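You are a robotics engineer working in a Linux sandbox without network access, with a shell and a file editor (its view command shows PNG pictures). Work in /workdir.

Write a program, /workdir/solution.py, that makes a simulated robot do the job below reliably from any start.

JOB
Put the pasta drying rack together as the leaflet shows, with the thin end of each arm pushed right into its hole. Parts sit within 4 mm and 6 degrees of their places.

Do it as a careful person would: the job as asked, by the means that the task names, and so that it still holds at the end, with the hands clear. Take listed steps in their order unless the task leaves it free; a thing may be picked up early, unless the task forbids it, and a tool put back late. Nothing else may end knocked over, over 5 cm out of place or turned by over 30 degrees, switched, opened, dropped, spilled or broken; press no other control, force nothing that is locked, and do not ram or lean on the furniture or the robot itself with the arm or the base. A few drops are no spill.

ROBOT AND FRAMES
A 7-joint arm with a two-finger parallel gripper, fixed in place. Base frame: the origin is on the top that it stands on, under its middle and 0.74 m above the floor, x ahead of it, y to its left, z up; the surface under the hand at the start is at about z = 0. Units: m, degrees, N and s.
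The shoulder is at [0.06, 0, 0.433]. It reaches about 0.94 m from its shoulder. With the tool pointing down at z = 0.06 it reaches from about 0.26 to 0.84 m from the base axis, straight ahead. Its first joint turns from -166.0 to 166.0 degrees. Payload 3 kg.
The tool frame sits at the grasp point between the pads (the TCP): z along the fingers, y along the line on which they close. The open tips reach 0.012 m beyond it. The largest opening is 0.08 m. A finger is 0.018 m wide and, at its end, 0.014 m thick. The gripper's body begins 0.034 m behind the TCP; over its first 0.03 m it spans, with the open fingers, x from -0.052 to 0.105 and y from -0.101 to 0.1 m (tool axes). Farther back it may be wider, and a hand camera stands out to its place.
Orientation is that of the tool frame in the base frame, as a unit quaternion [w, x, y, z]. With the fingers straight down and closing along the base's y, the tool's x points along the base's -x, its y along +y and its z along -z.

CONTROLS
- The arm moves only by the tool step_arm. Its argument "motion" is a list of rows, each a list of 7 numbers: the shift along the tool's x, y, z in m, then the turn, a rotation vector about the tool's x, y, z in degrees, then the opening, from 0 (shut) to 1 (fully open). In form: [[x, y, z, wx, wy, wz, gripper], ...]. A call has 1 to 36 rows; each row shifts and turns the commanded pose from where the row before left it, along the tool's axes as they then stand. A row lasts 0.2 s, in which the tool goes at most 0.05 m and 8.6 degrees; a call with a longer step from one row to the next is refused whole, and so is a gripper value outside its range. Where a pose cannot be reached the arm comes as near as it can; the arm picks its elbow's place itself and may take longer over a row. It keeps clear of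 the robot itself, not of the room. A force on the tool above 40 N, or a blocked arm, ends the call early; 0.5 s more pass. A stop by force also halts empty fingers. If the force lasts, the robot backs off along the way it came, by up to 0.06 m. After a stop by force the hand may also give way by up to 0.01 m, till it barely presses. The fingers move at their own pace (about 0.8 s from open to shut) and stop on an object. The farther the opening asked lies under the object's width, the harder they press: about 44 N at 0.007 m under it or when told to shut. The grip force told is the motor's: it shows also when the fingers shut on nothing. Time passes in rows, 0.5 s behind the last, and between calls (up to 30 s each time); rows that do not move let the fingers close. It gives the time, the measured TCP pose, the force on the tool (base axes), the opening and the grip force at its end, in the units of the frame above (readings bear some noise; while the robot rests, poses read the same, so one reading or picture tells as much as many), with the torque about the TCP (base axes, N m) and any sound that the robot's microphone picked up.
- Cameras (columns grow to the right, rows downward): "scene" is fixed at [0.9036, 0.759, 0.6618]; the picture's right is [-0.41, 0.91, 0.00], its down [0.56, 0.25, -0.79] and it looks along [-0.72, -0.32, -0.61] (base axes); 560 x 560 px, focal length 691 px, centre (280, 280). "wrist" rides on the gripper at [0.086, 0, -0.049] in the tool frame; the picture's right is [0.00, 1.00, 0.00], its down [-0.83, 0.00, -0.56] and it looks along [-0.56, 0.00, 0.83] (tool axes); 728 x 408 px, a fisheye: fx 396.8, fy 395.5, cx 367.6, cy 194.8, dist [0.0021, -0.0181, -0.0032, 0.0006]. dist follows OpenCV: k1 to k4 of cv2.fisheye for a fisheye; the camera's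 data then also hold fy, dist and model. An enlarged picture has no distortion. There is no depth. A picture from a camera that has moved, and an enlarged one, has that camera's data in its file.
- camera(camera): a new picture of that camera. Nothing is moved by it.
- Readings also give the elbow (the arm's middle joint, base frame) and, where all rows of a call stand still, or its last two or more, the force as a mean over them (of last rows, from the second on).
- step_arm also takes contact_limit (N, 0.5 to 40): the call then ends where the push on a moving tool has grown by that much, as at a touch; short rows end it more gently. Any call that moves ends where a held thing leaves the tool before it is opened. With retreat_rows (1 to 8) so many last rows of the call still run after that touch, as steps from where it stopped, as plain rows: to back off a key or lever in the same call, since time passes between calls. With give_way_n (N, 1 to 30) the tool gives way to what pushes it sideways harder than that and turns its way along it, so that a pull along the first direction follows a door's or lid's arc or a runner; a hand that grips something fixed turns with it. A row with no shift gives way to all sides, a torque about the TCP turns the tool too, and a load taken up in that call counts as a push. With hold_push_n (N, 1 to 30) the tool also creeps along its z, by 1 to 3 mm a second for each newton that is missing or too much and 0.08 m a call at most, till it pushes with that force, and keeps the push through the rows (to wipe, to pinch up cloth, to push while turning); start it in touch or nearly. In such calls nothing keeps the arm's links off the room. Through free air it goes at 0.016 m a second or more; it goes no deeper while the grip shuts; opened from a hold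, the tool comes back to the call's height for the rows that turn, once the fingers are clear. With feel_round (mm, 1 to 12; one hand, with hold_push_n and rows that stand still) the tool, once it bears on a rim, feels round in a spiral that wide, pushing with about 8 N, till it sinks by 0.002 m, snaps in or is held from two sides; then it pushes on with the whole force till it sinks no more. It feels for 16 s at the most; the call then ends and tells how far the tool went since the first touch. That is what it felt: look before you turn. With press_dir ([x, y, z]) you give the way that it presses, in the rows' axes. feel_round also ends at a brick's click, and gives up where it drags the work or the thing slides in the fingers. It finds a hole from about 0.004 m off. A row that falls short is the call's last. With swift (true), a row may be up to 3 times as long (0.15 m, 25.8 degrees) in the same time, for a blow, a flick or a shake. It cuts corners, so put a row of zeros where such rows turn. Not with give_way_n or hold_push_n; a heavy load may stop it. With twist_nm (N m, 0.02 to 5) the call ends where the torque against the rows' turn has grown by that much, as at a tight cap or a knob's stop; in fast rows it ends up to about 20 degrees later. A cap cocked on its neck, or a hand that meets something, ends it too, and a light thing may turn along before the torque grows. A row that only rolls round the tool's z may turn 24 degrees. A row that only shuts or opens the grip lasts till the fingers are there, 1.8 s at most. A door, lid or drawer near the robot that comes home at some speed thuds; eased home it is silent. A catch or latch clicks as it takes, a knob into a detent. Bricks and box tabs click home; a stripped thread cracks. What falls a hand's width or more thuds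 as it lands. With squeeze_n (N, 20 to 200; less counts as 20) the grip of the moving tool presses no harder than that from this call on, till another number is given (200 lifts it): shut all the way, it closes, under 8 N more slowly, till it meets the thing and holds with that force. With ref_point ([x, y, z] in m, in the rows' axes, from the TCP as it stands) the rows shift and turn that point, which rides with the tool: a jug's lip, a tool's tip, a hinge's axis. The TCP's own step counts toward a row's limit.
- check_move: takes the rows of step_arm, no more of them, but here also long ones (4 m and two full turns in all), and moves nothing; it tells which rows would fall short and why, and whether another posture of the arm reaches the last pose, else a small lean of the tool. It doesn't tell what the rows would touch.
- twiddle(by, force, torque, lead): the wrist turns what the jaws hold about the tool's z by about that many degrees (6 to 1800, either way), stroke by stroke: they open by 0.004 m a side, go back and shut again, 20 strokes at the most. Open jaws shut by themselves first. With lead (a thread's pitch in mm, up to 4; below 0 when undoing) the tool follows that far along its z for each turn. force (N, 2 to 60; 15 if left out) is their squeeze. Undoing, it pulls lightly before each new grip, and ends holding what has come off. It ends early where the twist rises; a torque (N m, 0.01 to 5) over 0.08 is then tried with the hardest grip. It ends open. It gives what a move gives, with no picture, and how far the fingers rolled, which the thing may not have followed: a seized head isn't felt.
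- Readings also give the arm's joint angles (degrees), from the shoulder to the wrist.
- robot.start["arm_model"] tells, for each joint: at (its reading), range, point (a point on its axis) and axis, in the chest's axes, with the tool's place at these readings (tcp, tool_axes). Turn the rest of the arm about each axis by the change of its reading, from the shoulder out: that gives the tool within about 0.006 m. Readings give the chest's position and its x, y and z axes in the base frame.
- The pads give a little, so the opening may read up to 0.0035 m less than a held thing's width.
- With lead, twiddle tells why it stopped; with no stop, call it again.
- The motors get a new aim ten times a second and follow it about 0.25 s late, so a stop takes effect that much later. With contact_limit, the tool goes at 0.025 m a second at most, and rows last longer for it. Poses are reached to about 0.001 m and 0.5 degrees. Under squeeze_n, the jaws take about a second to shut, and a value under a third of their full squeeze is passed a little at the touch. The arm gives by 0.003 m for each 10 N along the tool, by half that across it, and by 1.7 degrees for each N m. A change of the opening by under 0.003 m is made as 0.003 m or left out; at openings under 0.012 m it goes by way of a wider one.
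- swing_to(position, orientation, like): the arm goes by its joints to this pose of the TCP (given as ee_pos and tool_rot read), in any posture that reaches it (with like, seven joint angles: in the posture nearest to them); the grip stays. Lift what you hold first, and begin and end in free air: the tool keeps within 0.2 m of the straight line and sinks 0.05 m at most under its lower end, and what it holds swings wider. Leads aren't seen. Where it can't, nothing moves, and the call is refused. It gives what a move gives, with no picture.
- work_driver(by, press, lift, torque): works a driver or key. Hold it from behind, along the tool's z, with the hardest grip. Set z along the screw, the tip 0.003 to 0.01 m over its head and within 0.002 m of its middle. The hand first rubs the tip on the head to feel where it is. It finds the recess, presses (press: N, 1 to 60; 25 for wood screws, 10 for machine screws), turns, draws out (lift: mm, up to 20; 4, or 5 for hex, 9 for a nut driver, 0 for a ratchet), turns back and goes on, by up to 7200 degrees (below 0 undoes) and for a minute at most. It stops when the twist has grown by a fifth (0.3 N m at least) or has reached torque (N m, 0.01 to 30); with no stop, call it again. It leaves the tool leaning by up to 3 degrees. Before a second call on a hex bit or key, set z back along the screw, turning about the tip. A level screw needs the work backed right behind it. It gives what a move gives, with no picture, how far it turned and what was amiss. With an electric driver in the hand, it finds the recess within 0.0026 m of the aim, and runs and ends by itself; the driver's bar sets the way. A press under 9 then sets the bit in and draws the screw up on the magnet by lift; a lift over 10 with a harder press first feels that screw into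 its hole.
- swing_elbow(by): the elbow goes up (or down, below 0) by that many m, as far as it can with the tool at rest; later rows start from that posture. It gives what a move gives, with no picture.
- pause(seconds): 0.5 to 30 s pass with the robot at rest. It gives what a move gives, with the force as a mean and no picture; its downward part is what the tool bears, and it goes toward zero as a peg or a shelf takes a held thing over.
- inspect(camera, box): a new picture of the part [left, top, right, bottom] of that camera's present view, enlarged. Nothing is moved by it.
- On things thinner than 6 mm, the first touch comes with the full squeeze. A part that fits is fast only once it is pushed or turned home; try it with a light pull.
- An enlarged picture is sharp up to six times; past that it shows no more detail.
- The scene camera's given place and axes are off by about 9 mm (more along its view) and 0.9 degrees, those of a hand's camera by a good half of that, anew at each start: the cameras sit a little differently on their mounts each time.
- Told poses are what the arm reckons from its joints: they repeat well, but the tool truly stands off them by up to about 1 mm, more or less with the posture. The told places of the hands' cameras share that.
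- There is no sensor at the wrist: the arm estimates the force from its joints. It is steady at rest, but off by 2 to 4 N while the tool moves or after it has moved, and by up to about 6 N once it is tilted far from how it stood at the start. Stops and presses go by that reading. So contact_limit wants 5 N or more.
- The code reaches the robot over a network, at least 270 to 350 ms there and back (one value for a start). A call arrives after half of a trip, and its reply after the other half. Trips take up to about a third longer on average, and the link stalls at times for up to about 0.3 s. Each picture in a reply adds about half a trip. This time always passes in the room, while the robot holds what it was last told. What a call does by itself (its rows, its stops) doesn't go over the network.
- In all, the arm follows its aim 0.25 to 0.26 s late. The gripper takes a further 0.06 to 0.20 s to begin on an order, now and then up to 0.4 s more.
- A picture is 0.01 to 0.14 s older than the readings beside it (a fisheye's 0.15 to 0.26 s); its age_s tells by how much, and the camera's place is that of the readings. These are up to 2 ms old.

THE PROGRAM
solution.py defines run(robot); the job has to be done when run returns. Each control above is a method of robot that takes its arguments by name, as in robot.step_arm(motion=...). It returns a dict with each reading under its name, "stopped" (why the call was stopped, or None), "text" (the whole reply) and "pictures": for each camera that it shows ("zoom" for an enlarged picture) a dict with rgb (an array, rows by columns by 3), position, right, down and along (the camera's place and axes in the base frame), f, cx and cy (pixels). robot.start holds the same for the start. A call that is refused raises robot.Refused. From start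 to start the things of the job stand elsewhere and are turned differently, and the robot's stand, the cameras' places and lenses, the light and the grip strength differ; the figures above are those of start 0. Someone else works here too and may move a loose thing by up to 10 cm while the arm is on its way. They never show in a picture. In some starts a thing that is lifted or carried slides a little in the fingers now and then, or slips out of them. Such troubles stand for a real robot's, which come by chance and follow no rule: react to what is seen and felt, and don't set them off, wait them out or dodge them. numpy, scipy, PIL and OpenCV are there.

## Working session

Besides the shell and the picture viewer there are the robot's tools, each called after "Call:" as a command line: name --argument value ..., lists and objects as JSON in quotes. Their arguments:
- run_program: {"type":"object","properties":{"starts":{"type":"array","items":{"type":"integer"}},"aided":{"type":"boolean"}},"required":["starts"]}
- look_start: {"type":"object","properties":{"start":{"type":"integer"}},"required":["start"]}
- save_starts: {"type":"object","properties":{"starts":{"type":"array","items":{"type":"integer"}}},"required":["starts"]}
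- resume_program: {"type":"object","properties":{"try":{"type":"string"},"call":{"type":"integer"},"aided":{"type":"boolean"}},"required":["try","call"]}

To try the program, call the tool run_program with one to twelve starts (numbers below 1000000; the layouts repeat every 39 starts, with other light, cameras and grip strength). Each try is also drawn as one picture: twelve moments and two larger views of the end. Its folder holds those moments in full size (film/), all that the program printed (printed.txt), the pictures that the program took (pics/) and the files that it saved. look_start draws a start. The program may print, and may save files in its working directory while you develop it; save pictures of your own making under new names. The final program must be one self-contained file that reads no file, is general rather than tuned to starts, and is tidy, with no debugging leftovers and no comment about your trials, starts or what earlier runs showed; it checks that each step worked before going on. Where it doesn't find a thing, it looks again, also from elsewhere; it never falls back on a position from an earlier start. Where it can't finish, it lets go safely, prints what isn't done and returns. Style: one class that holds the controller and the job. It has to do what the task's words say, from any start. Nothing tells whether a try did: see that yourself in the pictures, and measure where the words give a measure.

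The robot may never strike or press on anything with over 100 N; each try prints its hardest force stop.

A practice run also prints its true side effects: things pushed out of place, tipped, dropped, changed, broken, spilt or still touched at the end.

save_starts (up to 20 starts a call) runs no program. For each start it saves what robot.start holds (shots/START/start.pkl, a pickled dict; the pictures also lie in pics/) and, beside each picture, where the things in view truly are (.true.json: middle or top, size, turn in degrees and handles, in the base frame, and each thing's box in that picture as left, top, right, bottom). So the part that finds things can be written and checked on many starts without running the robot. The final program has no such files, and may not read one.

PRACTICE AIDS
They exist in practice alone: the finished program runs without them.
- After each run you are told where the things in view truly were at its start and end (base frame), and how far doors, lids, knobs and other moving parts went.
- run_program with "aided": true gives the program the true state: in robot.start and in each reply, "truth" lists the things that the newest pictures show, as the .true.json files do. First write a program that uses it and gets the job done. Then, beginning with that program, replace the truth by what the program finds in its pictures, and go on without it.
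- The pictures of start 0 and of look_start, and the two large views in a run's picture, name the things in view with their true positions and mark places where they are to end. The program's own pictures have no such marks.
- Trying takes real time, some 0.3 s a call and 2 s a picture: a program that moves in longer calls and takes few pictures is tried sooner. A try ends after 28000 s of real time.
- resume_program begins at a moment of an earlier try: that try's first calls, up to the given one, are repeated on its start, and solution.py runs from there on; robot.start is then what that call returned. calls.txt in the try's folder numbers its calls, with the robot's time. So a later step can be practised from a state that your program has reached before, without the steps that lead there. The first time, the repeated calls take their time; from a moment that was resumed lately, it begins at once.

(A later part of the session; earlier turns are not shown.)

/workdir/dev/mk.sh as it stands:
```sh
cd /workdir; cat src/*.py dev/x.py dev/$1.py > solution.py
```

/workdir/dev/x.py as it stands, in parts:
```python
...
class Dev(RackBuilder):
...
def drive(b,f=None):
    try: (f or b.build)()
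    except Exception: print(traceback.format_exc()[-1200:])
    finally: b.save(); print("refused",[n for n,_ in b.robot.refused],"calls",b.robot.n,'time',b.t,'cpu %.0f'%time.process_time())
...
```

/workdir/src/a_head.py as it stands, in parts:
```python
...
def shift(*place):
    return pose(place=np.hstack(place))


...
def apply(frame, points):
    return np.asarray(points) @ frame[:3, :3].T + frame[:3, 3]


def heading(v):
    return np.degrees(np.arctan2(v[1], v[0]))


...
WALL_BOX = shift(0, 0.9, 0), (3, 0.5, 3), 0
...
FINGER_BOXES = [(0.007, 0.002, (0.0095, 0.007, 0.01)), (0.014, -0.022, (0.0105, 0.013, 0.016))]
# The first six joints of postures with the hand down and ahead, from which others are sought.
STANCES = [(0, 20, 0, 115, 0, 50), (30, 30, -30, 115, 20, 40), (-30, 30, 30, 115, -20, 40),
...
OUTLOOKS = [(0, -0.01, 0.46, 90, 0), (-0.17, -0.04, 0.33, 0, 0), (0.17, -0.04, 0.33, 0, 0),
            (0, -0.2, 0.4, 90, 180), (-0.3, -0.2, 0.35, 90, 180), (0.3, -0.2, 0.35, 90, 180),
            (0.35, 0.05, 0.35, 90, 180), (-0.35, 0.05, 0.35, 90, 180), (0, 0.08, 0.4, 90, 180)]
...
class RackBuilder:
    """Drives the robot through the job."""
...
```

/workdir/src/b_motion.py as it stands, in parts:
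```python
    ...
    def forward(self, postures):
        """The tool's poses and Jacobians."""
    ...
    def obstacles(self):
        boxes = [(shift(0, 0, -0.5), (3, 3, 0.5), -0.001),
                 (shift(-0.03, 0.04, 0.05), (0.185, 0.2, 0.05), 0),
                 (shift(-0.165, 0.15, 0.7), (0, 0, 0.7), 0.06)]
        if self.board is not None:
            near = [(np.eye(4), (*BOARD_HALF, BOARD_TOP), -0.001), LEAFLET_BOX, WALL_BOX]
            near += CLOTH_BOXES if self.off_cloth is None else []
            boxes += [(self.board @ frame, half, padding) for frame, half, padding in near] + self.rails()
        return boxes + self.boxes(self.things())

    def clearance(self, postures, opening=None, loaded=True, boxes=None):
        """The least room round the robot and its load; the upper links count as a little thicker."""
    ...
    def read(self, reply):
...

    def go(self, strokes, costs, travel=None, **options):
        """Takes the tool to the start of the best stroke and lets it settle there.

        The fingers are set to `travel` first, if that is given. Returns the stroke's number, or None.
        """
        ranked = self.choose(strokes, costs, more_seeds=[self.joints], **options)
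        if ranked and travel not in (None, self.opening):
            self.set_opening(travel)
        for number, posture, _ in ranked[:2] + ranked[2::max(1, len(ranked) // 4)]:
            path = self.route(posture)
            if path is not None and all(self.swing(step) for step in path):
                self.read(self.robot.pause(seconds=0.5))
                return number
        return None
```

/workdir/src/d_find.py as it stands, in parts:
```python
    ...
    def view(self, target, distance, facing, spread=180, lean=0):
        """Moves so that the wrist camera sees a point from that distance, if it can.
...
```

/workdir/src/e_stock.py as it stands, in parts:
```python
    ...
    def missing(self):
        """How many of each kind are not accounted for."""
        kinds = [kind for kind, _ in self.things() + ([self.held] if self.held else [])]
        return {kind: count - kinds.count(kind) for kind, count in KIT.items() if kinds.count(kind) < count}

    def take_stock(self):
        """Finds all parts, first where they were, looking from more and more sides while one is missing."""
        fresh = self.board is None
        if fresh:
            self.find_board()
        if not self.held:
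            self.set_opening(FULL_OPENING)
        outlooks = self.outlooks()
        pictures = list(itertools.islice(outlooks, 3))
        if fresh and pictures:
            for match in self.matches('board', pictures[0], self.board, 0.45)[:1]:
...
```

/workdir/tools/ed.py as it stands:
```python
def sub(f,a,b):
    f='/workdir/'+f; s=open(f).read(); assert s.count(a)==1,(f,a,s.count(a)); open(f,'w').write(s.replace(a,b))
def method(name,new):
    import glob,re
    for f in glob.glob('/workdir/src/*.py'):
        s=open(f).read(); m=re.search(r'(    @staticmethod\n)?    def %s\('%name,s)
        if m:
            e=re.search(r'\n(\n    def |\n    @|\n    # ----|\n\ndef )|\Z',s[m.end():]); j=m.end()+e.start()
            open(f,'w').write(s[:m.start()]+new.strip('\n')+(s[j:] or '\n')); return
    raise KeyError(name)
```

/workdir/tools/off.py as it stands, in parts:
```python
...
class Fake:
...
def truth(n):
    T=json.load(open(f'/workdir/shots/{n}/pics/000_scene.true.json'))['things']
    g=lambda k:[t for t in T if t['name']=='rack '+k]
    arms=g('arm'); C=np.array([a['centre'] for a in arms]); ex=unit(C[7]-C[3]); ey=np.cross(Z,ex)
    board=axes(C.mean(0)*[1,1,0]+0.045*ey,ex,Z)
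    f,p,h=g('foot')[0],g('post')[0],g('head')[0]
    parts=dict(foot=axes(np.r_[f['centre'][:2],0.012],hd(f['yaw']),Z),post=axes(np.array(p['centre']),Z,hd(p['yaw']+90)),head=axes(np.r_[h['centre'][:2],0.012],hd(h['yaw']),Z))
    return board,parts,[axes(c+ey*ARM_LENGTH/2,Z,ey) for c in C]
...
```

View /workdir/out/a.png

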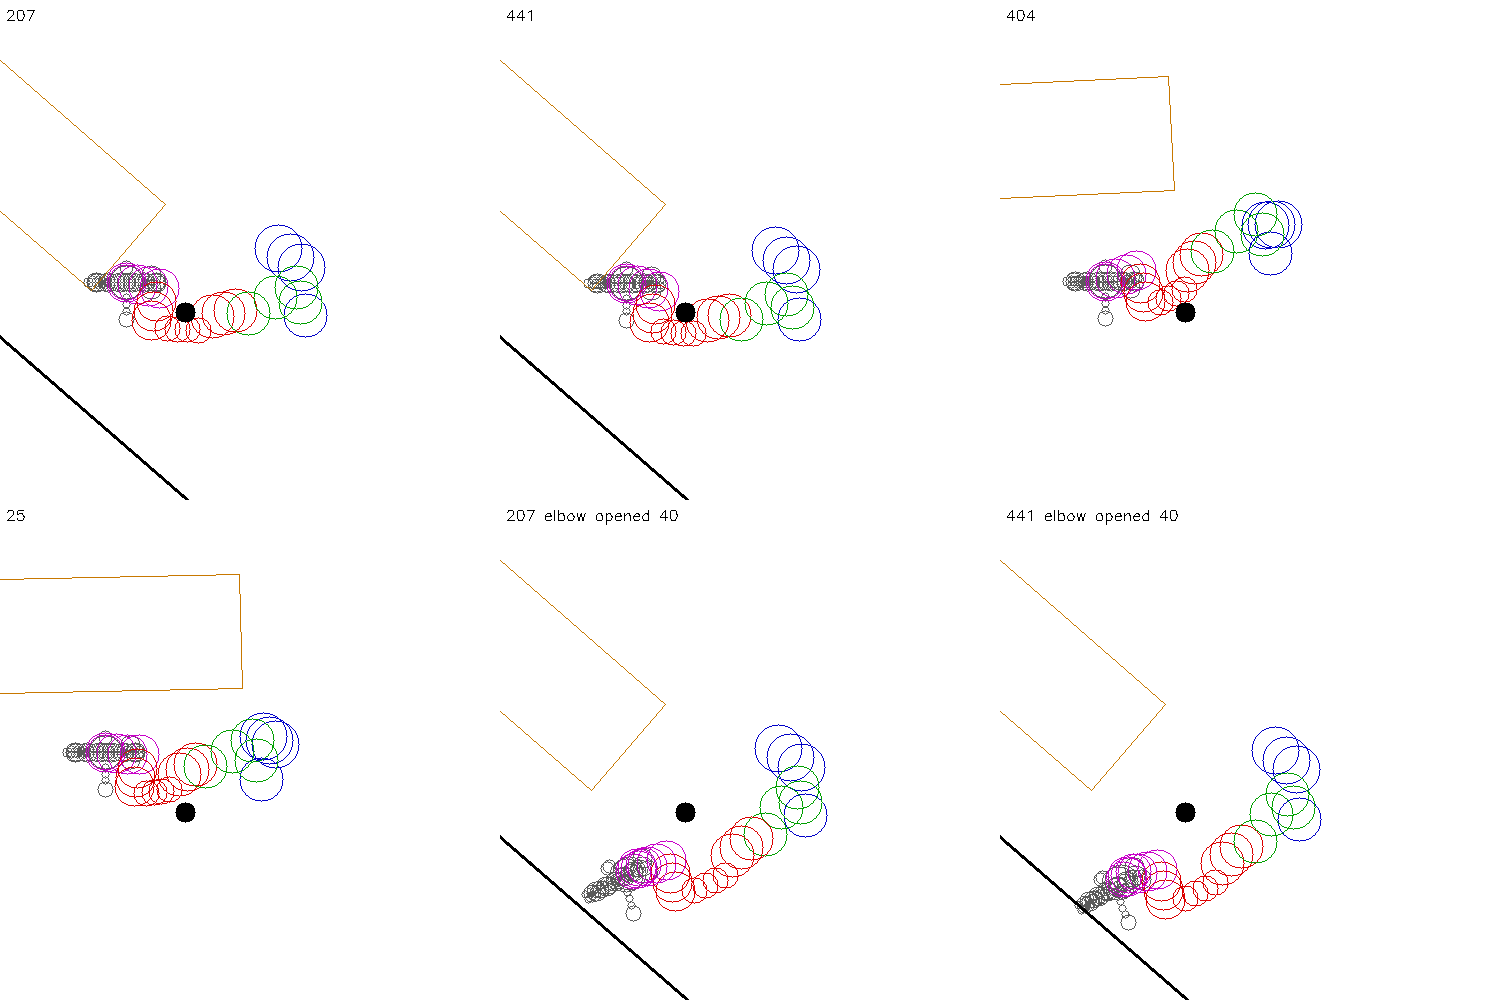

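```bash
cd /workdir && ls runs | tail -12; ls runs/054*/ runs/054*/film runs/054*/pics | head -60
```

```text
048_start206
048_start207
048_start208
048_start209
048_start210
048_start211
050_start207
052_start207
052_start404
053_start207
053_start441
054_start1
runs/054_start1/:
calls.txt
film
film.png
log.pkl
pics
printed.txt
solution.py
states.pkl
trace.txt
truth.pkl

runs/054_start1/film:
00_0s.png
01_0s.png
02_8s.png
03_14s.png
04_20s.png
05_34s.png
06_40s.png
07_48s.png
08_55s.png
09_62s.png
10_69s.png
11_73s.png

runs/054_start1/pics:
000_scene.json
000_scene.png
000_wrist.json
000_wrist.png
001_scene.json
001_scene.png
006_wrist.json
006_wrist.png
010_wrist.json
010_wrist.png
014_wrist.json
014_wrist.png
019_wrist.json
019_wrist.png
023_wrist.json
023_wrist.png
029_wrist.json
029_wrist.png
038_wrist.json
038_wrist.png
043_wrist.json
043_wrist.png
```

```bash
cd /workdir && python - <<'EOF'
import cv2,numpy as np,glob
fs=['runs/053_start207/film/00_0s.png' if glob.glob('runs/053_start207/film/00_0s.png') else sorted(glob.glob('runs/053_start207/film/*'))[0],'shots/207/pics/000_scene.png','runs/054_start1/pics/038_wrist.png','runs/054_start1/pics/043_wrist.png']
ims=[cv2.imread(f) for f in fs]; ims=[cv2.resize(i,None,fx=450/i.shape[0],fy=450/i.shape[0]) for i in ims]
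r1=np.hstack(ims[:2]); r2=np.hstack(ims[2:]); w=max(r1.shape[1],r2.shape[1])
cv2.imwrite('out/a.png',np.vstack([np.pad(r,((0,0),(0,w-r.shape[1]),(0,0))) for r in (r1,r2)]))
EOF
```

```text
(no output)
```

View /workdir/out/a.png

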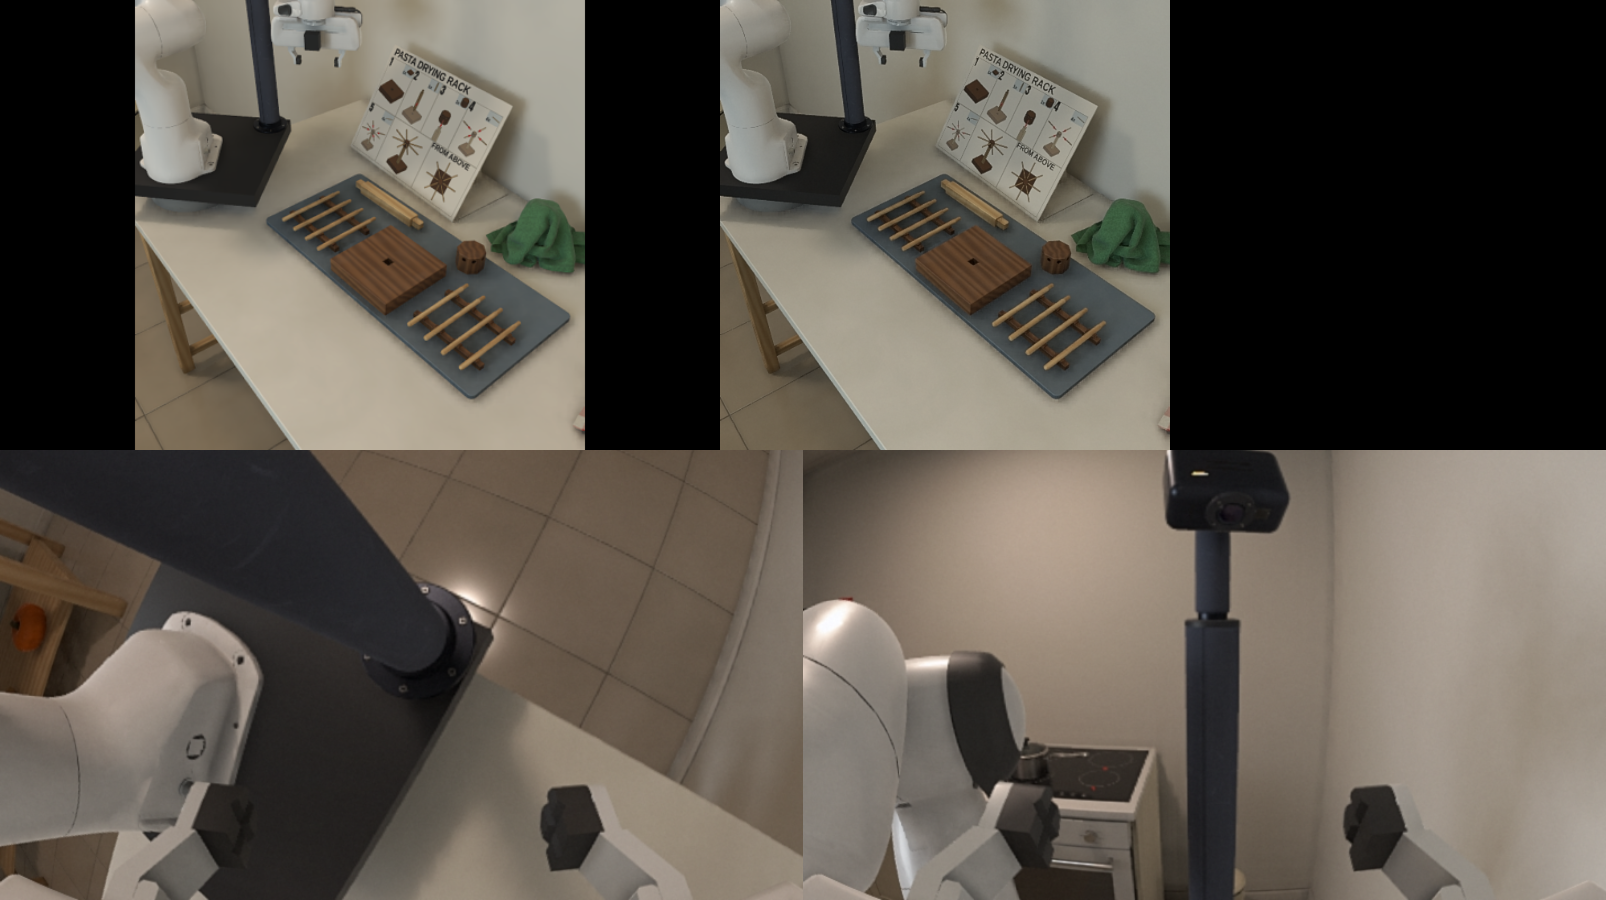

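```bash
cd /workdir && python - <<'EOF'
exec(open('tools/ed.py').read())
sub('src/b_motion.py','''        boxes = [(shift(0, 0, -0.5), (3, 3, 0.5), -0.001),
                 (shift(-0.03, 0.04, 0.05), (0.185, 0.2, 0.05), 0),
                 (shift(-0.165, 0.15, 0.7), (0, 0, 0.7), 0.06)]
''','''        boxes = [(shift(0, 0, -0.5), (3, 3, 0.5), -0.001), STAND_BOX, MAST_BOX]
''')
sub('src/a_head.py','''# The first six joints of postures''','''# The plate that the robot stands on, and the camera mast on its corner.
STAND_BOX = shift(-0.03, 0.04, 0.05), (0.185, 0.2, 0.05), 0
MAST_BOX = shift(-0.165, 0.17, 0.7), (0, 0, 0.7), 0.06
# The first six joints of postures''')
sub('src/b_motion.py','''    def go(self, strokes''','''    def leave_mast(self):
        """Stretches the arm upward, by short steps that gain room, if it may be hooked round the mast.

        Returns whether that got it clear.
        """
        def near_mast():
            return self.clearance(self.joints[None], boxes=[MAST_BOX])[0] < 0

        if not near_mast():
            return False
        steps = 0.17 * np.array(list(itertools.product(*[(0, -1, 1)] * 6, [0])))
        for _ in range(25):
            goals = np.clip(self.joints + steps, self.limits[:, 0] + 0.05, self.limits[:, 1] - 0.05)
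            room = self.clearance(np.linspace(self.joints, goals, 4)[1:].reshape(-1, 7)).reshape(3, -1).min(0)
            bend = np.abs(goals[:, [1, 3]] - [0, 0.9]).sum(1)
            best = np.argmin(bend + 0.1 * np.abs(steps).sum(1) - 30 * np.minimum(room, 0.04))
            if not (best and self.swing(goals[best])):
                break
        return not near_mast()

    def go(self, strokes''')
sub('src/b_motion.py','''                return number
        return None''','''                return number
        return self.go(strokes, costs, **options) if ranked and self.leave_mast() else None''')
sub('src/e_stock.py',"fresh = self.board is None","fresh = self.bare is None")
EOF
grep -n "self.bare\|self.board is" src/*.py
cat > tools/b12.py <<'EOF'
exec(open('/workdir/tools/off.py').read())
MAST=[(shift(-0.164,0.171,0.45),(0,0,0.45),0.027),(shift(-0.164,0.171,0.95),(0.04,0.04,0.05),0.02)]
for n in map(int,sys.argv[1:]):
    b=RackBuilder(Fake(n)); b.board=truth(n)[0]
    def swing(p):
        Q=np.linspace(b.joints,p,12); T=b.forward(p[None])[0][0]
        print('  ',np.degrees(p).round(),T[:3,3],'mast',(b.clearance(Q,boxes=MAST)*1e3+10).round()[[0,3,6,11]],'min',(b.clearance(Q,boxes=MAST)*1e3+10).min().round(),'wall',(b.clearance(Q,boxes=[(b.board@WALL_BOX[0],*WALL_BOX[1:])]).min()*1e3).round(), 'all',(b.clearance(Q).min()*1e3).round())
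        b.joints=p; b.tool=T; return True
    b.swing=swing; b.read=lambda r:r; b.robot.pause=lambda **k:None
    t=time.time(); print(n,np.degrees(b.joints).round())
    x, y, distance, facing, leeway = OUTLOOKS[0]
    print(b.view(apply(b.board, (x, y, 0.02)), distance, heading(b.board[:3, 0]) + facing, leeway),round(time.time()-t,1))
EOF
python tools/b12.py 207 441 404 25 519 610 493 571
```

```text
src/a_head.py:266:        self.board = self.bare = self.off_cloth = None
src/b_motion.py:78:        if self.board is not None:
src/e_stock.py:25:        self.bare = maps[..., 0]
src/e_stock.py:26:        cloth = np.uint8(maps[..., 4] > np.maximum(self.bare, 0.5))
src/e_stock.py:48:        fresh = self.bare is None
src/f_hands.py:202:        bare = cv2.erode(self.bare, np.ones((5, 5))) > 0.5
src/g_job.py:340:            if self.board is not None:
207 [ 53. -52.  64. 157.  51.  64.  76.]
   [ 53. -42.  74. 147.  42.  64.  76.] [-0.167  0.318  0.316] mast [-16. -12. -10.  -1.] min -16.0 wall 151.0 all -61.0
   [ 53. -32.  83. 137.  42.  64.  76.] [-0.283  0.286  0.315] mast [-1.  5. 13. 26.] min -1.0 wall 76.0 all -46.0
   [ 62. -32.  93. 127.  42.  64.  76.] [-0.42   0.158  0.33 ] mast [ 26.  55.  80. 128.] min 26.0 wall 51.0 all -18.0
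   [ 62. -22.  93. 118.  42.  74.  76.] [-0.466  0.114  0.405] mast [128. 120. 112.  97.] min 97.0 wall 42.0 all 42.0
   [ 62. -13. 103. 108.  42.  74.  76.] [-0.527  0.019  0.486] mast [97. 97. 97. 92.] min 92.0 wall 42.0 all 42.0
   [ 72.  -3. 113.  98.  42.  74.  76.] [-0.528 -0.172  0.609] mast [92. 94. 96. 98.] min 92.0 wall 64.0 all 48.0
   [ 72.  -3. 113.  89.  42.  74.  76.] [-0.543 -0.177  0.698] mast [98. 98. 99. 99.] min 98.0 wall 182.0 all 54.0
   [ 72.  -3. 113.  79.  42.  74.  76.] [-0.542 -0.181  0.787] mast [99. 97. 95. 93.] min 93.0 wall 196.0 all 56.0
   [ 72.  -3. 113.  69.  42.  74.  76.] [-0.527 -0.184  0.876] mast [93. 91. 90. 89.] min 89.0 wall 218.0 all 59.0
   [ 72.  -3. 113.  59.  42.  74.  76.] [-0.497 -0.185  0.96 ] mast [89. 89. 89. 89.] min 89.0 wall 248.0 all 62.0
   [ 72.  -3. 113.  50.  42.  74.  76.] [-0.452 -0.185  1.038] mast [89. 88. 89. 90.] min 88.0 wall 284.0 all 62.0
   [ 56.   8. 141.  21.  38.  84.  63.] [-0.161 -0.12   1.222] mast [ 90.  81.  82. 100.] min 80.0 wall 324.0 all 19.0
   [ 54.  11. 117.  12.  41.  50.  65.] [-0.04   0.106  1.334] mast [100. 100. 101. 110.] min 100.0 wall 457.0 all 29.0
   [ 69.  52.  26.  14.   1.  95. 113.] [0.189 0.75  0.65 ] mast [110. 120. 127. 179.] min 110.0 wall 181.0 all 31.0
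   [ 50.   4.  12. 123.  37.  53.  80.] [0.268 0.53  0.394] mast [179. 182. 172. 147.] min 147.0 wall 169.0 all 105.0
True 13.5
441 [ 48. -49.  74. 158.  59.  58.  73.]
   [ 48. -49.  84. 149.  59.  58.  73.] [-0.187  0.327  0.276] mast [-22. -12. -10.  -8.] min -22.0 wall 149.0 all -66.0
   [ 38. -39.  94. 139.  59.  58.  73.] [-0.26   0.335  0.265] mast [-8.  6. 19. 17.] min -8.0 wall 86.0 all -51.0
   [ 48. -39. 104. 129.  59.  58.  73.] [-0.414  0.213  0.263] mast [ 17.  45.  70. 115.] min 17.0 wall 33.0 all -28.0
   [ 58. -30. 113. 119.  59.  68.  73.] [-0.502 -0.028  0.306] mast [115. 138. 148. 160.] min 115.0 wall 33.0 all 33.0
   [ 58. -20. 113. 110.  59.  68.  73.] [-0.563 -0.06   0.437] mast [160. 151. 142. 126.] min 126.0 wall 85.0 all 82.0
   [ 58. -10. 113. 100.  59.  68.  73.] [-0.591 -0.064  0.589] mast [126. 117. 107.  92.] min 92.0 wall 77.0 all 48.0
   [ 67.  -0. 123.  90.  59.  68.  73.] [-0.533 -0.248  0.746] mast [ 92.  95.  98. 101.] min 92.0 wall 77.0 all 48.0
   [ 67.  -0. 123.  80.  59.  68.  73.] [-0.526 -0.247  0.838] mast [101.  99.  98.  94.] min 94.0 wall 213.0 all 58.0
   [ 67.  -0. 123.  71.  59.  68.  73.] [-0.503 -0.244  0.928] mast [94. 93. 91. 89.] min 89.0 wall 230.0 all 58.0
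   [ 67.  -0. 123.  61.  59.  68.  73.] [-0.466 -0.238  1.012] mast [89. 88. 88. 87.] min 87.0 wall 254.0 all 59.0
   [ 67.  -0. 123.  51.  59.  68.  73.] [-0.415 -0.229  1.088] mast [87. 88. 87. 87.] min 87.0 wall 285.0 all 59.0
   [ 40.  -9. 120.  14.  97.  93.  60.] [-0.19  -0.251  1.173] mast [87. 87. 93. 92.] min 86.0 wall 323.0 all 41.0
   [ 26.  -3. 122.  12.  86.  96.  74.] [-0.181 -0.143  1.19 ] mast [92. 92. 93. 99.] min 91.0 wall 448.0 all 38.0
   [ 69.  53.  28.  14.   2.  93. 113.] [0.181 0.759 0.651] mast [ 99. 126. 146. 179.] min 99.0 wall 174.0 all 24.0
   [ 49.   4.  12. 123.  37.  53.  80.] [0.272 0.527 0.394] mast [179. 182. 173. 148.] min 148.0 wall 163.0 all 106.0
True 9.6
404 [ 96. -20.  15. 150.   7.  50. 106.]
   [49. 22.  8. 94. 21. 83. 48.] [0.332 0.539 0.394] mast [ -9.  94. 112. 196.] min -9.0 wall 180.0 all -51.0
True 0.1
25 [ 55. -22.  48. 156.  24.  41.  82.]
   [ 40.  -1.   3. 124.  20.  81.  35.] [0.344 0.354 0.394] mast [  9. 101. 113. 168.] min 9.0 wall 180.0 all -33.0
True 0.1
519 [130.  13. -23. 130.   8.  39. 101.]
   [ 82.   4. -21. 123.  39.  54.  79.] [0.267 0.53  0.394] mast [ 33.  59.  89. 136.] min 33.0 wall 101.0 all -9.0
True 0.1
610 [127.  14. -27. 126.  10.  42.  94.]
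   [ 73.  -1. -29. 124.  20.  81.  35.] [0.344 0.354 0.394] mast [ 33.  74. 115. 169.] min 33.0 wall 180.0 all -9.0
True 0.1
493 [ 58. -22.  42. 152.  20.  46.  83.]
   [ 36.  -0.   7. 123.  20.  81.  35.] [0.345 0.355 0.394] mast [ 20. 109. 113. 168.] min 20.0 wall 179.0 all -21.0
True 0.1
571 [122.  10. -23. 130.   6.  40.  94.]
   [ 73.  -1. -29. 124.  20.  81.  35.] [0.344 0.355 0.394] mast [ 54.  87. 121. 169.] min 54.0 wall 180.0 all 11.0
True 0.1
```

```bash
cd /workdir && cat > dev/stock.py <<'EOF'

def run(robot):
    b=Dev(robot); Dev.VERB=1
    def job():
        b.take_stock(); print('missing',b.missing())
    drive(b,job)
EOF
sh dev/mk.sh stock
```

```text
(no output)
```

Call:
run_program --starts '[207,441,404]' --aided true

```text
start 207: the program ran to its end; ended at 66 s after 27 calls; force stops 0; side effects: none; picture: runs/055_start207/film.png
truly, at the start (base frame, m): rack foot middle [0.26, 0.536, 0.029], turned 49.0 degrees; rack post middle [0.031, 0.509, 0.025], turned 135.0 degrees; rack head middle [0.209, 0.709, 0.036], turned -122.0 degrees; rack arm middle [0.161, 0.43, 0.029], turned -41.0 degrees; rack arm middle [0.132, 0.396, 0.029], turned -41.0 degrees; rack arm middle [0.102, 0.362, 0.029], turned -41.0 degrees; rack arm middle [0.073, 0.328, 0.029], turned -41.0 degrees; rack arm middle [0.352, 0.649, 0.029], turned -41.0 degrees; rack arm middle [0.381, 0.683, 0.029], turned -41.0 degrees; rack arm middle [0.411, 0.717, 0.029], turned -41.0 degrees; rack arm middle [0.44, 0.751, 0.029], turned -41.0 degrees; drying rack leaflet middle [-0.163, 0.587, 0.133], turned 45.0 degrees
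truly, at the end (base frame, m): rack foot middle [0.26, 0.536, 0.029], turned 49.0 degrees; rack post middle [0.031, 0.509, 0.025], turned 135.0 degrees; rack head middle [0.209, 0.709, 0.036], turned -122.0 degrees; rack arm middle [0.161, 0.43, 0.029], turned -41.0 degrees; rack arm middle [0.132, 0.396, 0.029], turned -41.0 degrees; rack arm middle [0.102, 0.362, 0.029], turned -41.0 degrees; rack arm middle [0.073, 0.328, 0.029], turned -41.0 degrees; rack arm middle [0.352, 0.649, 0.029], turned -41.0 degrees; rack arm middle [0.381, 0.683, 0.029], turned -41.0 degrees; rack arm middle [0.411, 0.717, 0.029], turned -41.0 degrees; rack arm middle [0.44, 0.751, 0.029], turned -41.0 degrees; drying rack board middle [0.222, 0.569, 0.014], turned 49.0 degrees; green t-shirt middle [0.111, 0.865, 0.032], its own corners (two of the hem, then the upper outer ends) [[0.171, 0.813, 0.001], [0.113, 0.858, 0.001], [0.146, 0.97, 0.001], [0.096, 0.772, 0.001]], the middle of its top edge [0.068, 0.94, 0.005], 21% lying open
missing {}
refused [] calls 27 time 65.2 cpu 33

start 441: the program ran to its end; ended at 88 s after 11 calls; force stops 0; side effects: none; picture: runs/055_start441/film.png
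truly, at the start (base frame, m): rack foot middle [0.26, 0.536, 0.029], turned 49.0 degrees; rack post middle [0.031, 0.509, 0.025], turned 135.0 degrees; rack head middle [0.209, 0.709, 0.036], turned -122.0 degrees; rack arm middle [0.161, 0.43, 0.029], turned -41.0 degrees; rack arm middle [0.132, 0.396, 0.029], turned -41.0 degrees; rack arm middle [0.102, 0.362, 0.029], turned -41.0 degrees; rack arm middle [0.073, 0.328, 0.029], turned -41.0 degrees; rack arm middle [0.352, 0.649, 0.029], turned -41.0 degrees; rack arm middle [0.381, 0.683, 0.029], turned -41.0 degrees; rack arm middle [0.411, 0.717, 0.029], turned -41.0 degrees; rack arm middle [0.44, 0.751, 0.029], turned -41.0 degrees; drying rack leaflet middle [-0.163, 0.587, 0.133], turned 45.0 degrees
truly, at the end (base frame, m): rack foot middle [0.26, 0.536, 0.029], turned 49.0 degrees; rack post middle [0.031, 0.509, 0.025], turned 135.0 degrees; rack head middle [0.209, 0.709, 0.036], turned -122.0 degrees; rack arm middle [0.161, 0.43, 0.029], turned -41.0 degrees; rack arm middle [0.132, 0.396, 0.029], turned -41.0 degrees; rack arm middle [0.102, 0.362, 0.029], turned -41.0 degrees; rack arm middle [0.073, 0.328, 0.029], turned -41.0 degrees; rack arm middle [0.352, 0.649, 0.029], turned -41.0 degrees; rack arm middle [0.381, 0.683, 0.029], turned -41.0 degrees; rack arm middle [0.411, 0.717, 0.029], turned -41.0 degrees; rack arm middle [0.44, 0.751, 0.029], turned -41.0 degrees; drying rack leaflet middle [-0.163, 0.587, 0.133], turned 45.0 degrees
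Traceback (most recent call last):
  File "solution.py", line 1820, in drive
    try: (f or b.build)()
         ~~~~~~~~~~~~~~^^
  File "solution.py", line 1850, in job
    b.take_stock(); print('missing',b.missing())
    ~~~~~~~~~~~~^^
  File "solution.py", line 1807, in f
    r=getattr(RackBuilder,name)(s,*a,**k)
  File "solution.py", line 991, in take_stock
    raise RuntimeError("The foot can't be found.")
RuntimeError: The foot can't be found.

refused [2, 2, 2, 2, 2, 2, 2, 2, 2] calls 2 time 4.5 cpu 84

start 404: the program ran to its end; ended at 28 s after 13 calls; force stops 0; side effects: none; picture: runs/055_start404/film.png
truly, at the start (base frame, m): rack foot middle [0.242, 0.535, 0.029], turned -87.0 degrees; rack post middle [0.389, 0.712, 0.025], turned 2.0 degrees; rack head middle [0.4, 0.372, 0.036], turned -75.0 degrees; rack arm middle [0.24, 0.679, 0.029], turned -177.0 degrees; rack arm middle [0.238, 0.724, 0.029], turned -177.0 degrees; rack arm middle [0.236, 0.769, 0.029], turned -177.0 degrees; rack arm middle [0.234, 0.814, 0.029], turned -177.0 degrees; rack arm middle [0.254, 0.39, 0.029], turned -177.0 degrees; rack arm middle [0.256, 0.345, 0.029], turned -177.0 degrees; rack arm middle [0.258, 0.3, 0.029], turned -177.0 degrees; rack arm middle [0.26, 0.255, 0.029], turned -177.0 degrees
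truly, at the end (base frame, m): rack foot middle [0.242, 0.535, 0.029], turned -87.0 degrees; rack post middle [0.389, 0.712, 0.025], turned 2.0 degrees; rack head middle [0.4, 0.372, 0.036], turned -75.0 degrees; rack arm middle [0.24, 0.679, 0.029], turned -177.0 degrees; rack arm middle [0.238, 0.724, 0.029], turned -177.0 degrees; rack arm middle [0.236, 0.769, 0.029], turned -177.0 degrees; rack arm middle [0.234, 0.814, 0.029], turned -177.0 degrees; rack arm middle [0.254, 0.39, 0.029], turned -177.0 degrees; rack arm middle [0.256, 0.345, 0.029], turned -177.0 degrees; rack arm middle [0.258, 0.3, 0.029], turned -177.0 degrees; rack arm middle [0.26, 0.255, 0.029], turned -177.0 degrees; drying rack board middle [0.292, 0.537, 0.014], turned -87.0 degrees; green t-shirt middle [0.583, 0.36, 0.032], its own corners (two of the hem, then the upper outer ends) [[0.504, 0.355, 0.001], [0.576, 0.364, 0.001], [0.632, 0.261, 0.001], [0.528, 0.436, 0.001]], the middle of its top edge [0.667, 0.337, 0.005], 21% lying open
missing {}
refused [] calls 13 time 27.0 cpu 13
```

```bash
cd /workdir && cut -c1-330 runs/055_start441/trace.txt | head -8; tail -2 runs/055_start441/trace.txt | cut -c1-400; echo; cut -c1-200 runs/055_start207/trace.txt | head -40; grep -c . runs/053_start441/printed.txt; cut -c1-400 runs/053_start441/printed.txt | head -20; cut -c1-300 runs/053_start441/trace.txt | head
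```

```text
[0 0s p0] take_stock
[2 4s p1]       rows 2 True err [0. 0. 0. 0. 0. 0.]
[2 4s p1]    refusedswing [ 48. -49.  74. 158.  59.  58.  73.] [ 48. -49.  84. 149.  59.  58.  73.] [-0.09  0.32  0.28] [-0.19  0.33  0.28]
[2 4s p1]       swing False err [0. 0. 0. 0. 0. 0.]
[2 4s p1]    refusedswing [ 48. -49.  74. 158.  59.  58.  73.] [ 48. -49.  84. 149.  59.  58.  73.] [-0.09  0.32  0.28] [-0.19  0.33  0.28]
[2 4s p1]       swing False err [0. 0. 0. 0. 0. 0.]
[2 4s p1]    refusedswing [ 48. -49.  74. 158.  59.  58.  73.] [ 48. -49.  84. 149.  59.  58.  73.] [-0.09  0.32  0.28] [-0.19  0.33  0.28]
[2 4s p1]       swing False err [0. 0. 0. 0. 0. 0.]
REFUSED 2 it found no way there; nothing moved
REFUSED 2 it found no way there; nothing moved

[0 0s p0] take_stock
[2 5s p1]       rows 2 True err [-0.1  0.1  0.  -0.   0.   0. ]
[3 20s p1]       swing True err [ 0.5 -0.3 -0.2  0.2 -0.4 -0.1]
[4 22s p1]       swing True err [ 0.8  0.   0.4  0.1 -0.1  0. ]
[5 23s p1]       swing True err [ 0.1  0.6 -0.2 -0.  -0.2 -0.2]
[6 25s p1]       swing True err [ 0.1  0.1 -0.8  0.2  0.  -0.1]
[7 26s p1]       swing True err [ 0.8  0.1  0.2 -0.1 -0.1 -0. ]
[8 28s p1]       swing True err [ 0.5  0.5  0.4  0.2 -0.3  0. ]
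[9 29s p1]       swing True err [ 0.2 -0.1 -0.2  0.1 -0.1 -0.1]
[10 31s p1]       swing True err [ 0.3 -0.6 -0.1  0.1 -0.1 -0.2]
[11 32s p1]       swing True err [-0.4  0.1 -0.3 -0.1 -0.1 -0.1]
[12 34s p1]       swing True err [ 0.9  0.   0.1  0.2 -0.1  0.1]
[13 35s p1]       swing True err [-0.4 -0.2 -0.2 -0.1 -0.2  0.1]
[14 43s p1]       swing True err [ 0.5  0.   0.2  0.2 -0.1 -0.2]
[15 45s p1]       swing True err [-0.3  0.2 -1.5  0.2  0.3  0.2]
[16 47s p1]       swing True err [ 0.  -0.4 -0.3 -0.  -0.1  0.1]
[17 49s p1]       swing True err [ 0.  -0.5  0.4  0.   0.3  0. ]
[17 49s p1]       swing True err [ 0.  -0.5  0.4  0.   0.3  0. ]
[18 51s p1]       swing True err [-0.5 -0.5  0.2  0.1  0.1  0.2]
[19 53s p1]       swing True err [-0.5  0.1 -0.4 -0.   0.1  0.1]
[19 53s p1]       swing True err [-0.5  0.1 -0.4 -0.   0.1  0.1]
[19 53s p1]       swing True err [-0.5  0.1 -0.4 -0.   0.1  0.1]
[22 58s p2]       swing True err [ 0.5 -0.1  0.4 -0.1 -0.  -0.3]
[25 64s p3]       swing True err [-0.3 -0.1 -0.1  0.  -0.1 -0.1]
[27 65s p4]    stock ['foot', 'post', 'head'] 8 fixed set() set() mount [ 4.  -1.6 -1.2  0.  -0.1 -0.5]
11
[-0.09  0.32  0.28] [ 48. -49.  74. 158.  59.  58.  73.]
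refused [ 53.   4.  12. 123.  37.  50.  84.] True it found no way there; nothing moved
refused [ 53.   4.  12. 123.  37.  50.  84.] False it found no way there; nothing moved
refused [ 54.  37.  47.  82. -44.  98. -33.] True it found no way there; nothing moved
refused [ 54.  37.  47.  82. -44.  98. -33.] False it found no way there; nothing moved
refused [123. -21. -50. 151.  18.  18.  93.] True it found no way there; nothing moved
refused [123. -21. -50. 151.  18.  18.  93.] False it found no way there; nothing moved
refused [ 71.  38.  43.  86. -52. 104. -12.] True it found no way there; nothing moved
refused [ 71.  38.  43.  86. -52. 104. -12.] False it found no way there; nothing moved
refused [ 83.  27.  33. 105. -50.  94.   7.] True it found no way there; nothing moved
refused [ 83.  27.  33. 105. -50.  94.   7.] False it found no way there; nothing movedcut: runs/053_start441/trace.txt: No such file or directory
```

View /workdir/runs/055_start207/film.png

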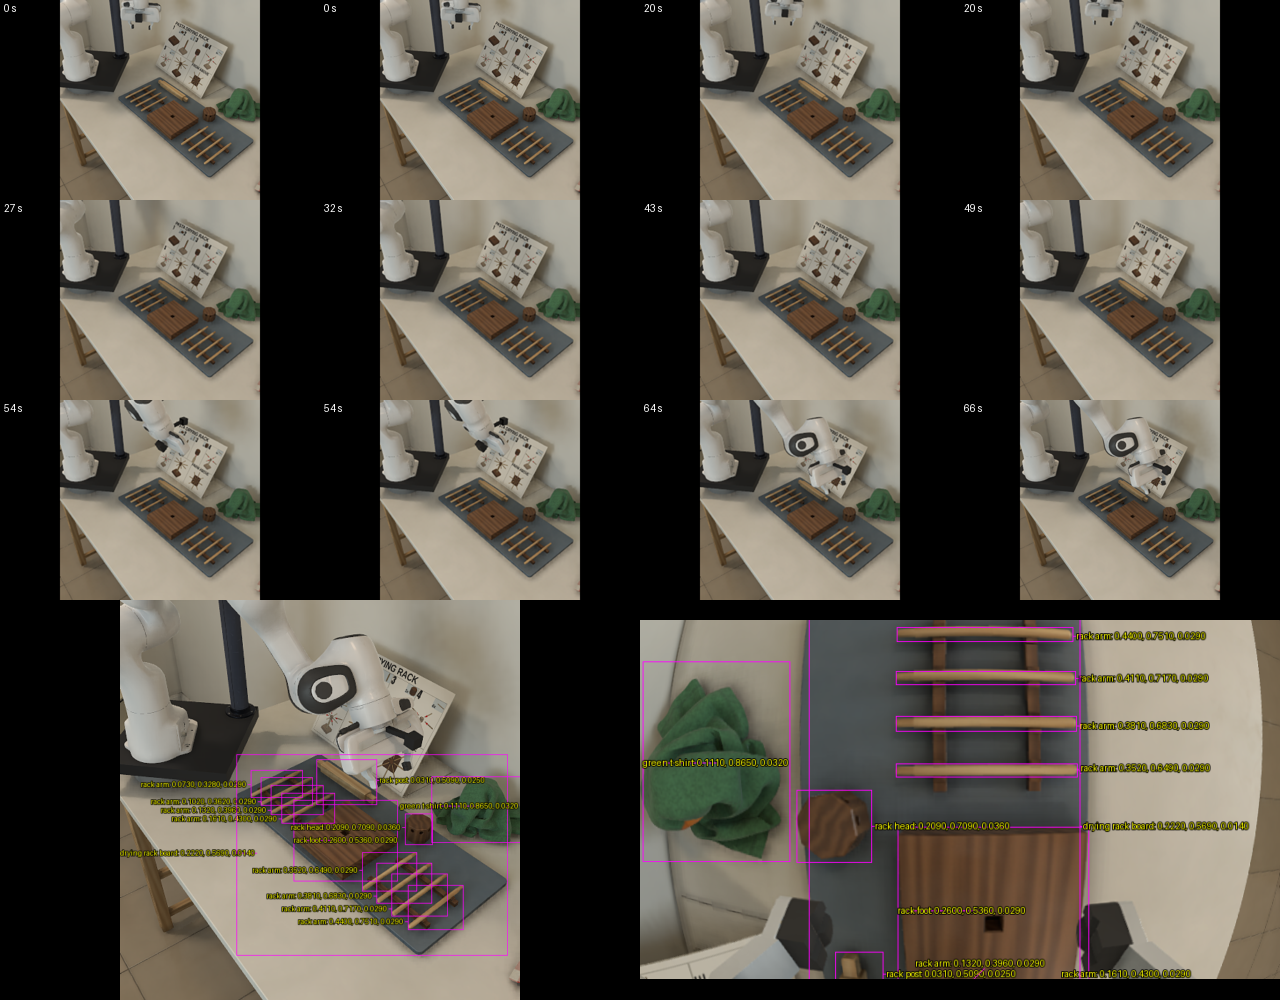

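```bash
cd /workdir && python - <<'EOF'
exec(open('tools/ed.py').read())
sub('src/b_motion.py','''            room = self.clearance(np.linspace(self.joints, goals, 4)[1:].reshape(-1, 7)).reshape(3, -1).min(0)
            bend = np.abs(goals[:, [1, 3]] - [0, 0.9]).sum(1)
            best = np.argmin(bend + 0.1 * np.abs(steps).sum(1) - 30 * np.minimum(room, 0.04))
            if not (best and self.swing(goals[best])):
                break
''','''            room = np.mean([np.minimum(self.clearance(postures), 0.04)
                            for postures in np.linspace(self.joints, goals, 4)[1:]], axis=0)
            costs = np.abs(goals[:, [1, 3]] - [0, 0.9]).sum(1) + 0.1 * np.abs(steps).sum(1) - 100 * room
            if not any(self.swing(goals[k]) for k in np.argsort(costs)[:20] if costs[k] < costs[0]):
                break
''')
EOF
python tools/b12.py 207 441; sh dev/mk.sh stock
```

```text
207 [ 53. -52.  64. 157.  51.  64.  76.]
   [ 43. -61.  74. 147.  42.  64.  76.] [-0.086  0.374  0.361] mast [-16.  -9.  -4.   7.] min -16.0 wall 180.0 all -61.0
   [ 43. -51.  83. 137.  42.  64.  76.] [-0.202  0.366  0.328] mast [ 7. 15. 24. 40.] min 7.0 wall 90.0 all -37.0
   [ 53. -51.  93. 127.  51.  74.  76.] [-0.367  0.225  0.29 ] mast [ 40.  53.  73. 117.] min 40.0 wall 44.0 all -4.0
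   [ 62. -42.  93. 118.  51.  84.  76.] [-0.454  0.081  0.351] mast [117. 138. 158. 185.] min 117.0 wall 43.0 all 43.0
   [ 62. -32.  93. 108.  51.  84.  76.] [-0.513  0.052  0.443] mast [185. 179. 172. 156.] min 156.0 wall 48.0 all 48.0
   [ 72. -22.  93.  98.  51.  84.  76.] [-0.546 -0.063  0.554] mast [156. 155. 154. 150.] min 150.0 wall 48.0 all 48.0
   [ 72. -13.  93.  89.  51.  84.  76.] [-0.556 -0.055  0.675] mast [150. 139. 124.  94.] min 94.0 wall 103.0 all 65.0
   [ 72.  -3. 103.  79.  51.  84.  76.] [-0.532 -0.118  0.792] mast [94. 85. 76. 60.] min 60.0 wall 103.0 all 42.0
   [ 72.  -3. 103.  69.  51.  84.  76.] [-0.517 -0.123  0.875] mast [60. 59. 58. 58.] min 58.0 wall 159.0 all 42.0
   [ 72.  -3. 103.  59.  51.  84.  76.] [-0.488 -0.129  0.954] mast [58. 58. 58. 59.] min 58.0 wall 193.0 all 47.0
   [ 72.  -3. 103.  50.  51.  84.  76.] [-0.446 -0.137  1.026] mast [59. 60. 62. 66.] min 59.0 wall 236.0 all 54.0
   [ 29. -18. 119.  14.  81. 102.  95.] [-0.357 -0.215  1.063] mast [66. 83. 95. 77.] min 66.0 wall 284.0 all 34.0
   [ 11.  16. 108.  12.  64.  89.  72.] [0.029 0.114 1.249] mast [ 77.  85. 112. 164.] min 77.0 wall 393.0 all 22.0
   [ 82.   4. -21. 122.  39.  54.  79.] [0.268 0.53  0.394] mast [164. 137. 125. 137.] min 124.0 wall 141.0 all 78.0
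True 19.7
441 [ 48. -49.  74. 158.  59.  58.  73.]
   [ 48. -59.  74. 149.  50.  58.  73.] [-0.129  0.373  0.352] mast [-22. -12.  -3.  -6.] min -22.0 wall 164.0 all -66.0
   [ 38. -59.  84. 139.  50.  58.  73.] [-0.17   0.409  0.332] mast [-6.  6. 19. 34.] min -6.0 wall 100.0 all -48.0
   [ 48. -49.  94. 129.  40.  68.  73.] [-0.319  0.285  0.295] mast [34. 49. 62. 85.] min 34.0 wall 38.0 all -10.0
   [ 58. -39. 104. 119.  30.  77.  73.] [-0.412  0.114  0.301] mast [ 85. 101. 124. 171.] min 85.0 wall 38.0 all 38.0
   [ 58. -30. 104. 110.  30.  77.  73.] [-0.487  0.083  0.388] mast [171. 170. 161. 146.] min 146.0 wall 57.0 all 57.0
   [ 58. -20. 104. 100.  30.  77.  73.] [-0.536  0.068  0.501] mast [146. 136. 127. 111.] min 111.0 wall 46.0 all 46.0
   [ 58. -10. 113.  90.  30.  77.  73.] [-0.564 -0.027  0.612] mast [111. 106. 102.  95.] min 95.0 wall 46.0 all 46.0
   [ 58.  -0. 123.  80.  30.  77.  73.] [-0.543 -0.1    0.757] mast [95. 90. 81. 65.] min 65.0 wall 103.0 all 41.0
   [ 58.  -0. 123.  71.  30.  77.  73.] [-0.534 -0.1    0.845] mast [65. 64. 62. 60.] min 60.0 wall 182.0 all 41.0
   [ 58.  -0. 123.  61.  30.  77.  73.] [-0.511 -0.101  0.93 ] mast [60. 59. 59. 58.] min 58.0 wall 204.0 all 45.0
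   [ 58.  -0. 123.  51.  30.  77.  73.] [-0.473 -0.101  1.01 ] mast [58. 59. 59. 61.] min 58.0 wall 232.0 all 51.0
   [ 31. -31. 116.  12.  76. 105.  63.] [-0.462 -0.282  0.927] mast [61. 93. 98. 85.] min 61.0 wall 265.0 all 42.0
   [137. -61. -36. 114. -58. 103. -61.] [0.327 0.323 0.711] mast [ 85. 194.  43. 244.] min 34.0 wall 268.0 all 30.0
   [130. -15. -50. 138. -41.  55. -31.] [0.199 0.46  0.383] mast [244. 209. 208. 185.] min 185.0 wall 333.0 all 77.0
True 43.2
```

```bash
cd /workdir && python - <<'EOF'
exec(open('tools/ed.py').read())
sub('src/a_head.py','shift(-0.165, 0.17, 0.7), (0, 0, 0.7), 0.06','shift(-0.165, 0.17, 0.5), (0, 0, 0.5), 0.06')
sub('src/b_motion.py','- [0, 0.9])','- [0, 0.35])')
EOF
python tools/b12.py 207 441 | cut -c1-130; sh dev/mk.sh stock
```

```text
207 [ 53. -52.  64. 157.  51.  64.  76.]
   [ 43. -61.  74. 147.  42.  64.  76.] [-0.086  0.374  0.361] mast [-16.  -9.  -4.   7.] min -16.0 wall 180.0 all -61.0
   [ 43. -51.  83. 137.  42.  64.  76.] [-0.202  0.366  0.328] mast [ 7. 15. 24. 40.] min 7.0 wall 90.0 all -37.0
   [ 53. -51.  93. 127.  51.  74.  76.] [-0.367  0.225  0.29 ] mast [ 40.  53.  73. 117.] min 40.0 wall 44.0 all -4.0
   [ 62. -42.  93. 118.  51.  84.  76.] [-0.454  0.081  0.351] mast [117. 138. 158. 185.] min 117.0 wall 43.0 all 43.0
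   [ 62. -32.  93. 108.  51.  84.  76.] [-0.513  0.052  0.443] mast [185. 179. 172. 156.] min 156.0 wall 48.0 all 48.0
   [ 72. -22.  93.  98.  51.  84.  76.] [-0.546 -0.063  0.554] mast [156. 155. 154. 150.] min 150.0 wall 48.0 all 48.0
   [ 72. -13.  93.  89.  51.  84.  76.] [-0.556 -0.055  0.675] mast [150. 139. 124.  94.] min 94.0 wall 103.0 all 65.0
   [ 72.  -3. 103.  79.  51.  84.  76.] [-0.532 -0.118  0.792] mast [94. 85. 76. 60.] min 60.0 wall 103.0 all 42.0
   [ 72.  -3. 103.  69.  51.  84.  76.] [-0.517 -0.123  0.875] mast [60. 59. 58. 58.] min 58.0 wall 159.0 all 42.0
   [ 72.  -3. 103.  59.  51.  84.  76.] [-0.488 -0.129  0.954] mast [58. 58. 58. 59.] min 58.0 wall 193.0 all 47.0
   [ 72.  -3. 103.  50.  51.  84.  76.] [-0.446 -0.137  1.026] mast [59. 60. 62. 66.] min 59.0 wall 236.0 all 54.0
   [ 72.  -3. 103.  40.  51.  84.  76.] [-0.392 -0.145  1.091] mast [66. 68. 71. 77.] min 66.0 wall 284.0 all 60.0
   [ 72.  -3. 103.  30.  51.  84.  76.] [-0.328 -0.153  1.145] mast [77. 81. 85. 93.] min 77.0 wall 340.0 all 60.0
   [ 72.  -3. 103.  20.  51.  84.  76.] [-0.256 -0.161  1.188] mast [ 93.  96.  98. 101.] min 93.0 wall 396.0 all 60.0
   [ 54.  30. 155.  12. -11.  86.  77.] [0.031 0.227 1.223] mast [101.  91.  96. 139.] min 91.0 wall 424.0 all 48.0
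   [46. 11. 13. 99. 29. 68. 90.] [0.329 0.577 0.494] mast [139.  73.  65. 176.] min 32.0 wall 32.0 all 32.0
   [ 50.   4.  12. 123.  37.  53.  80.] [0.268 0.53  0.394] mast [176. 167. 159. 147.] min 147.0 wall 384.0 all 105.0
True 11.1
441 [ 48. -49.  74. 158.  59.  58.  73.]
   [ 48. -59.  74. 149.  50.  58.  73.] [-0.129  0.373  0.352] mast [-22. -12.  -3.  -6.] min -22.0 wall 164.0 all -66.0
   [ 38. -59.  84. 139.  50.  58.  73.] [-0.17   0.409  0.332] mast [-6.  6. 19. 34.] min -6.0 wall 100.0 all -48.0
   [ 48. -49.  94. 129.  40.  68.  73.] [-0.319  0.285  0.295] mast [34. 49. 62. 85.] min 34.0 wall 38.0 all -10.0
   [ 58. -39. 104. 119.  30.  77.  73.] [-0.412  0.114  0.301] mast [ 85. 101. 124. 171.] min 85.0 wall 38.0 all 38.0
   [ 58. -30. 104. 110.  30.  77.  73.] [-0.487  0.083  0.388] mast [171. 170. 161. 146.] min 146.0 wall 57.0 all 57.0
   [ 58. -20. 104. 100.  30.  77.  73.] [-0.536  0.068  0.501] mast [146. 136. 127. 111.] min 111.0 wall 46.0 all 46.0
   [ 58. -10. 113.  90.  30.  77.  73.] [-0.564 -0.027  0.612] mast [111. 106. 102.  95.] min 95.0 wall 46.0 all 46.0
   [ 58.  -0. 123.  80.  30.  77.  73.] [-0.543 -0.1    0.757] mast [95. 90. 81. 65.] min 65.0 wall 103.0 all 41.0
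   [ 58.  -0. 123.  71.  30.  77.  73.] [-0.534 -0.1    0.845] mast [65. 64. 62. 60.] min 60.0 wall 182.0 all 41.0
   [ 58.  -0. 123.  61.  30.  77.  73.] [-0.511 -0.101  0.93 ] mast [60. 59. 59. 58.] min 58.0 wall 204.0 all 45.0
   [ 58.  -0. 123.  51.  30.  77.  73.] [-0.473 -0.101  1.01 ] mast [58. 59. 59. 61.] min 58.0 wall 232.0 all 51.0
   [ 58.  -0. 123.  41.  30.  77.  73.] [-0.422 -0.101  1.082] mast [61. 63. 66. 70.] min 61.0 wall 265.0 all 55.0
   [ 58.  -0. 123.  32.  30.  77.  73.] [-0.36  -0.101  1.145] mast [70. 73. 77. 84.] min 70.0 wall 306.0 all 55.0
   [ 58.  -0. 123.  22.  30.  77.  73.] [-0.288 -0.101  1.196] mast [84. 88. 92. 96.] min 84.0 wall 356.0 all 55.0
   [ 44.  26. 153.  12. -20.  86.  70.] [0.031 0.236 1.223] mast [ 96.  99. 112. 153.] min 95.0 wall 410.0 all 55.0
   [42.  9.  5. 87. 29. 86. 85.] [0.406 0.508 0.591] mast [153. 108.  97. 192.] min 64.0 wall 116.0 all 64.0
   [ 49.   4.  12. 123.  37.  53.  80.] [0.272 0.527 0.394] mast [192. 179. 167. 148.] min 148.0 wall 389.0 all 106.0
True 12.2
```

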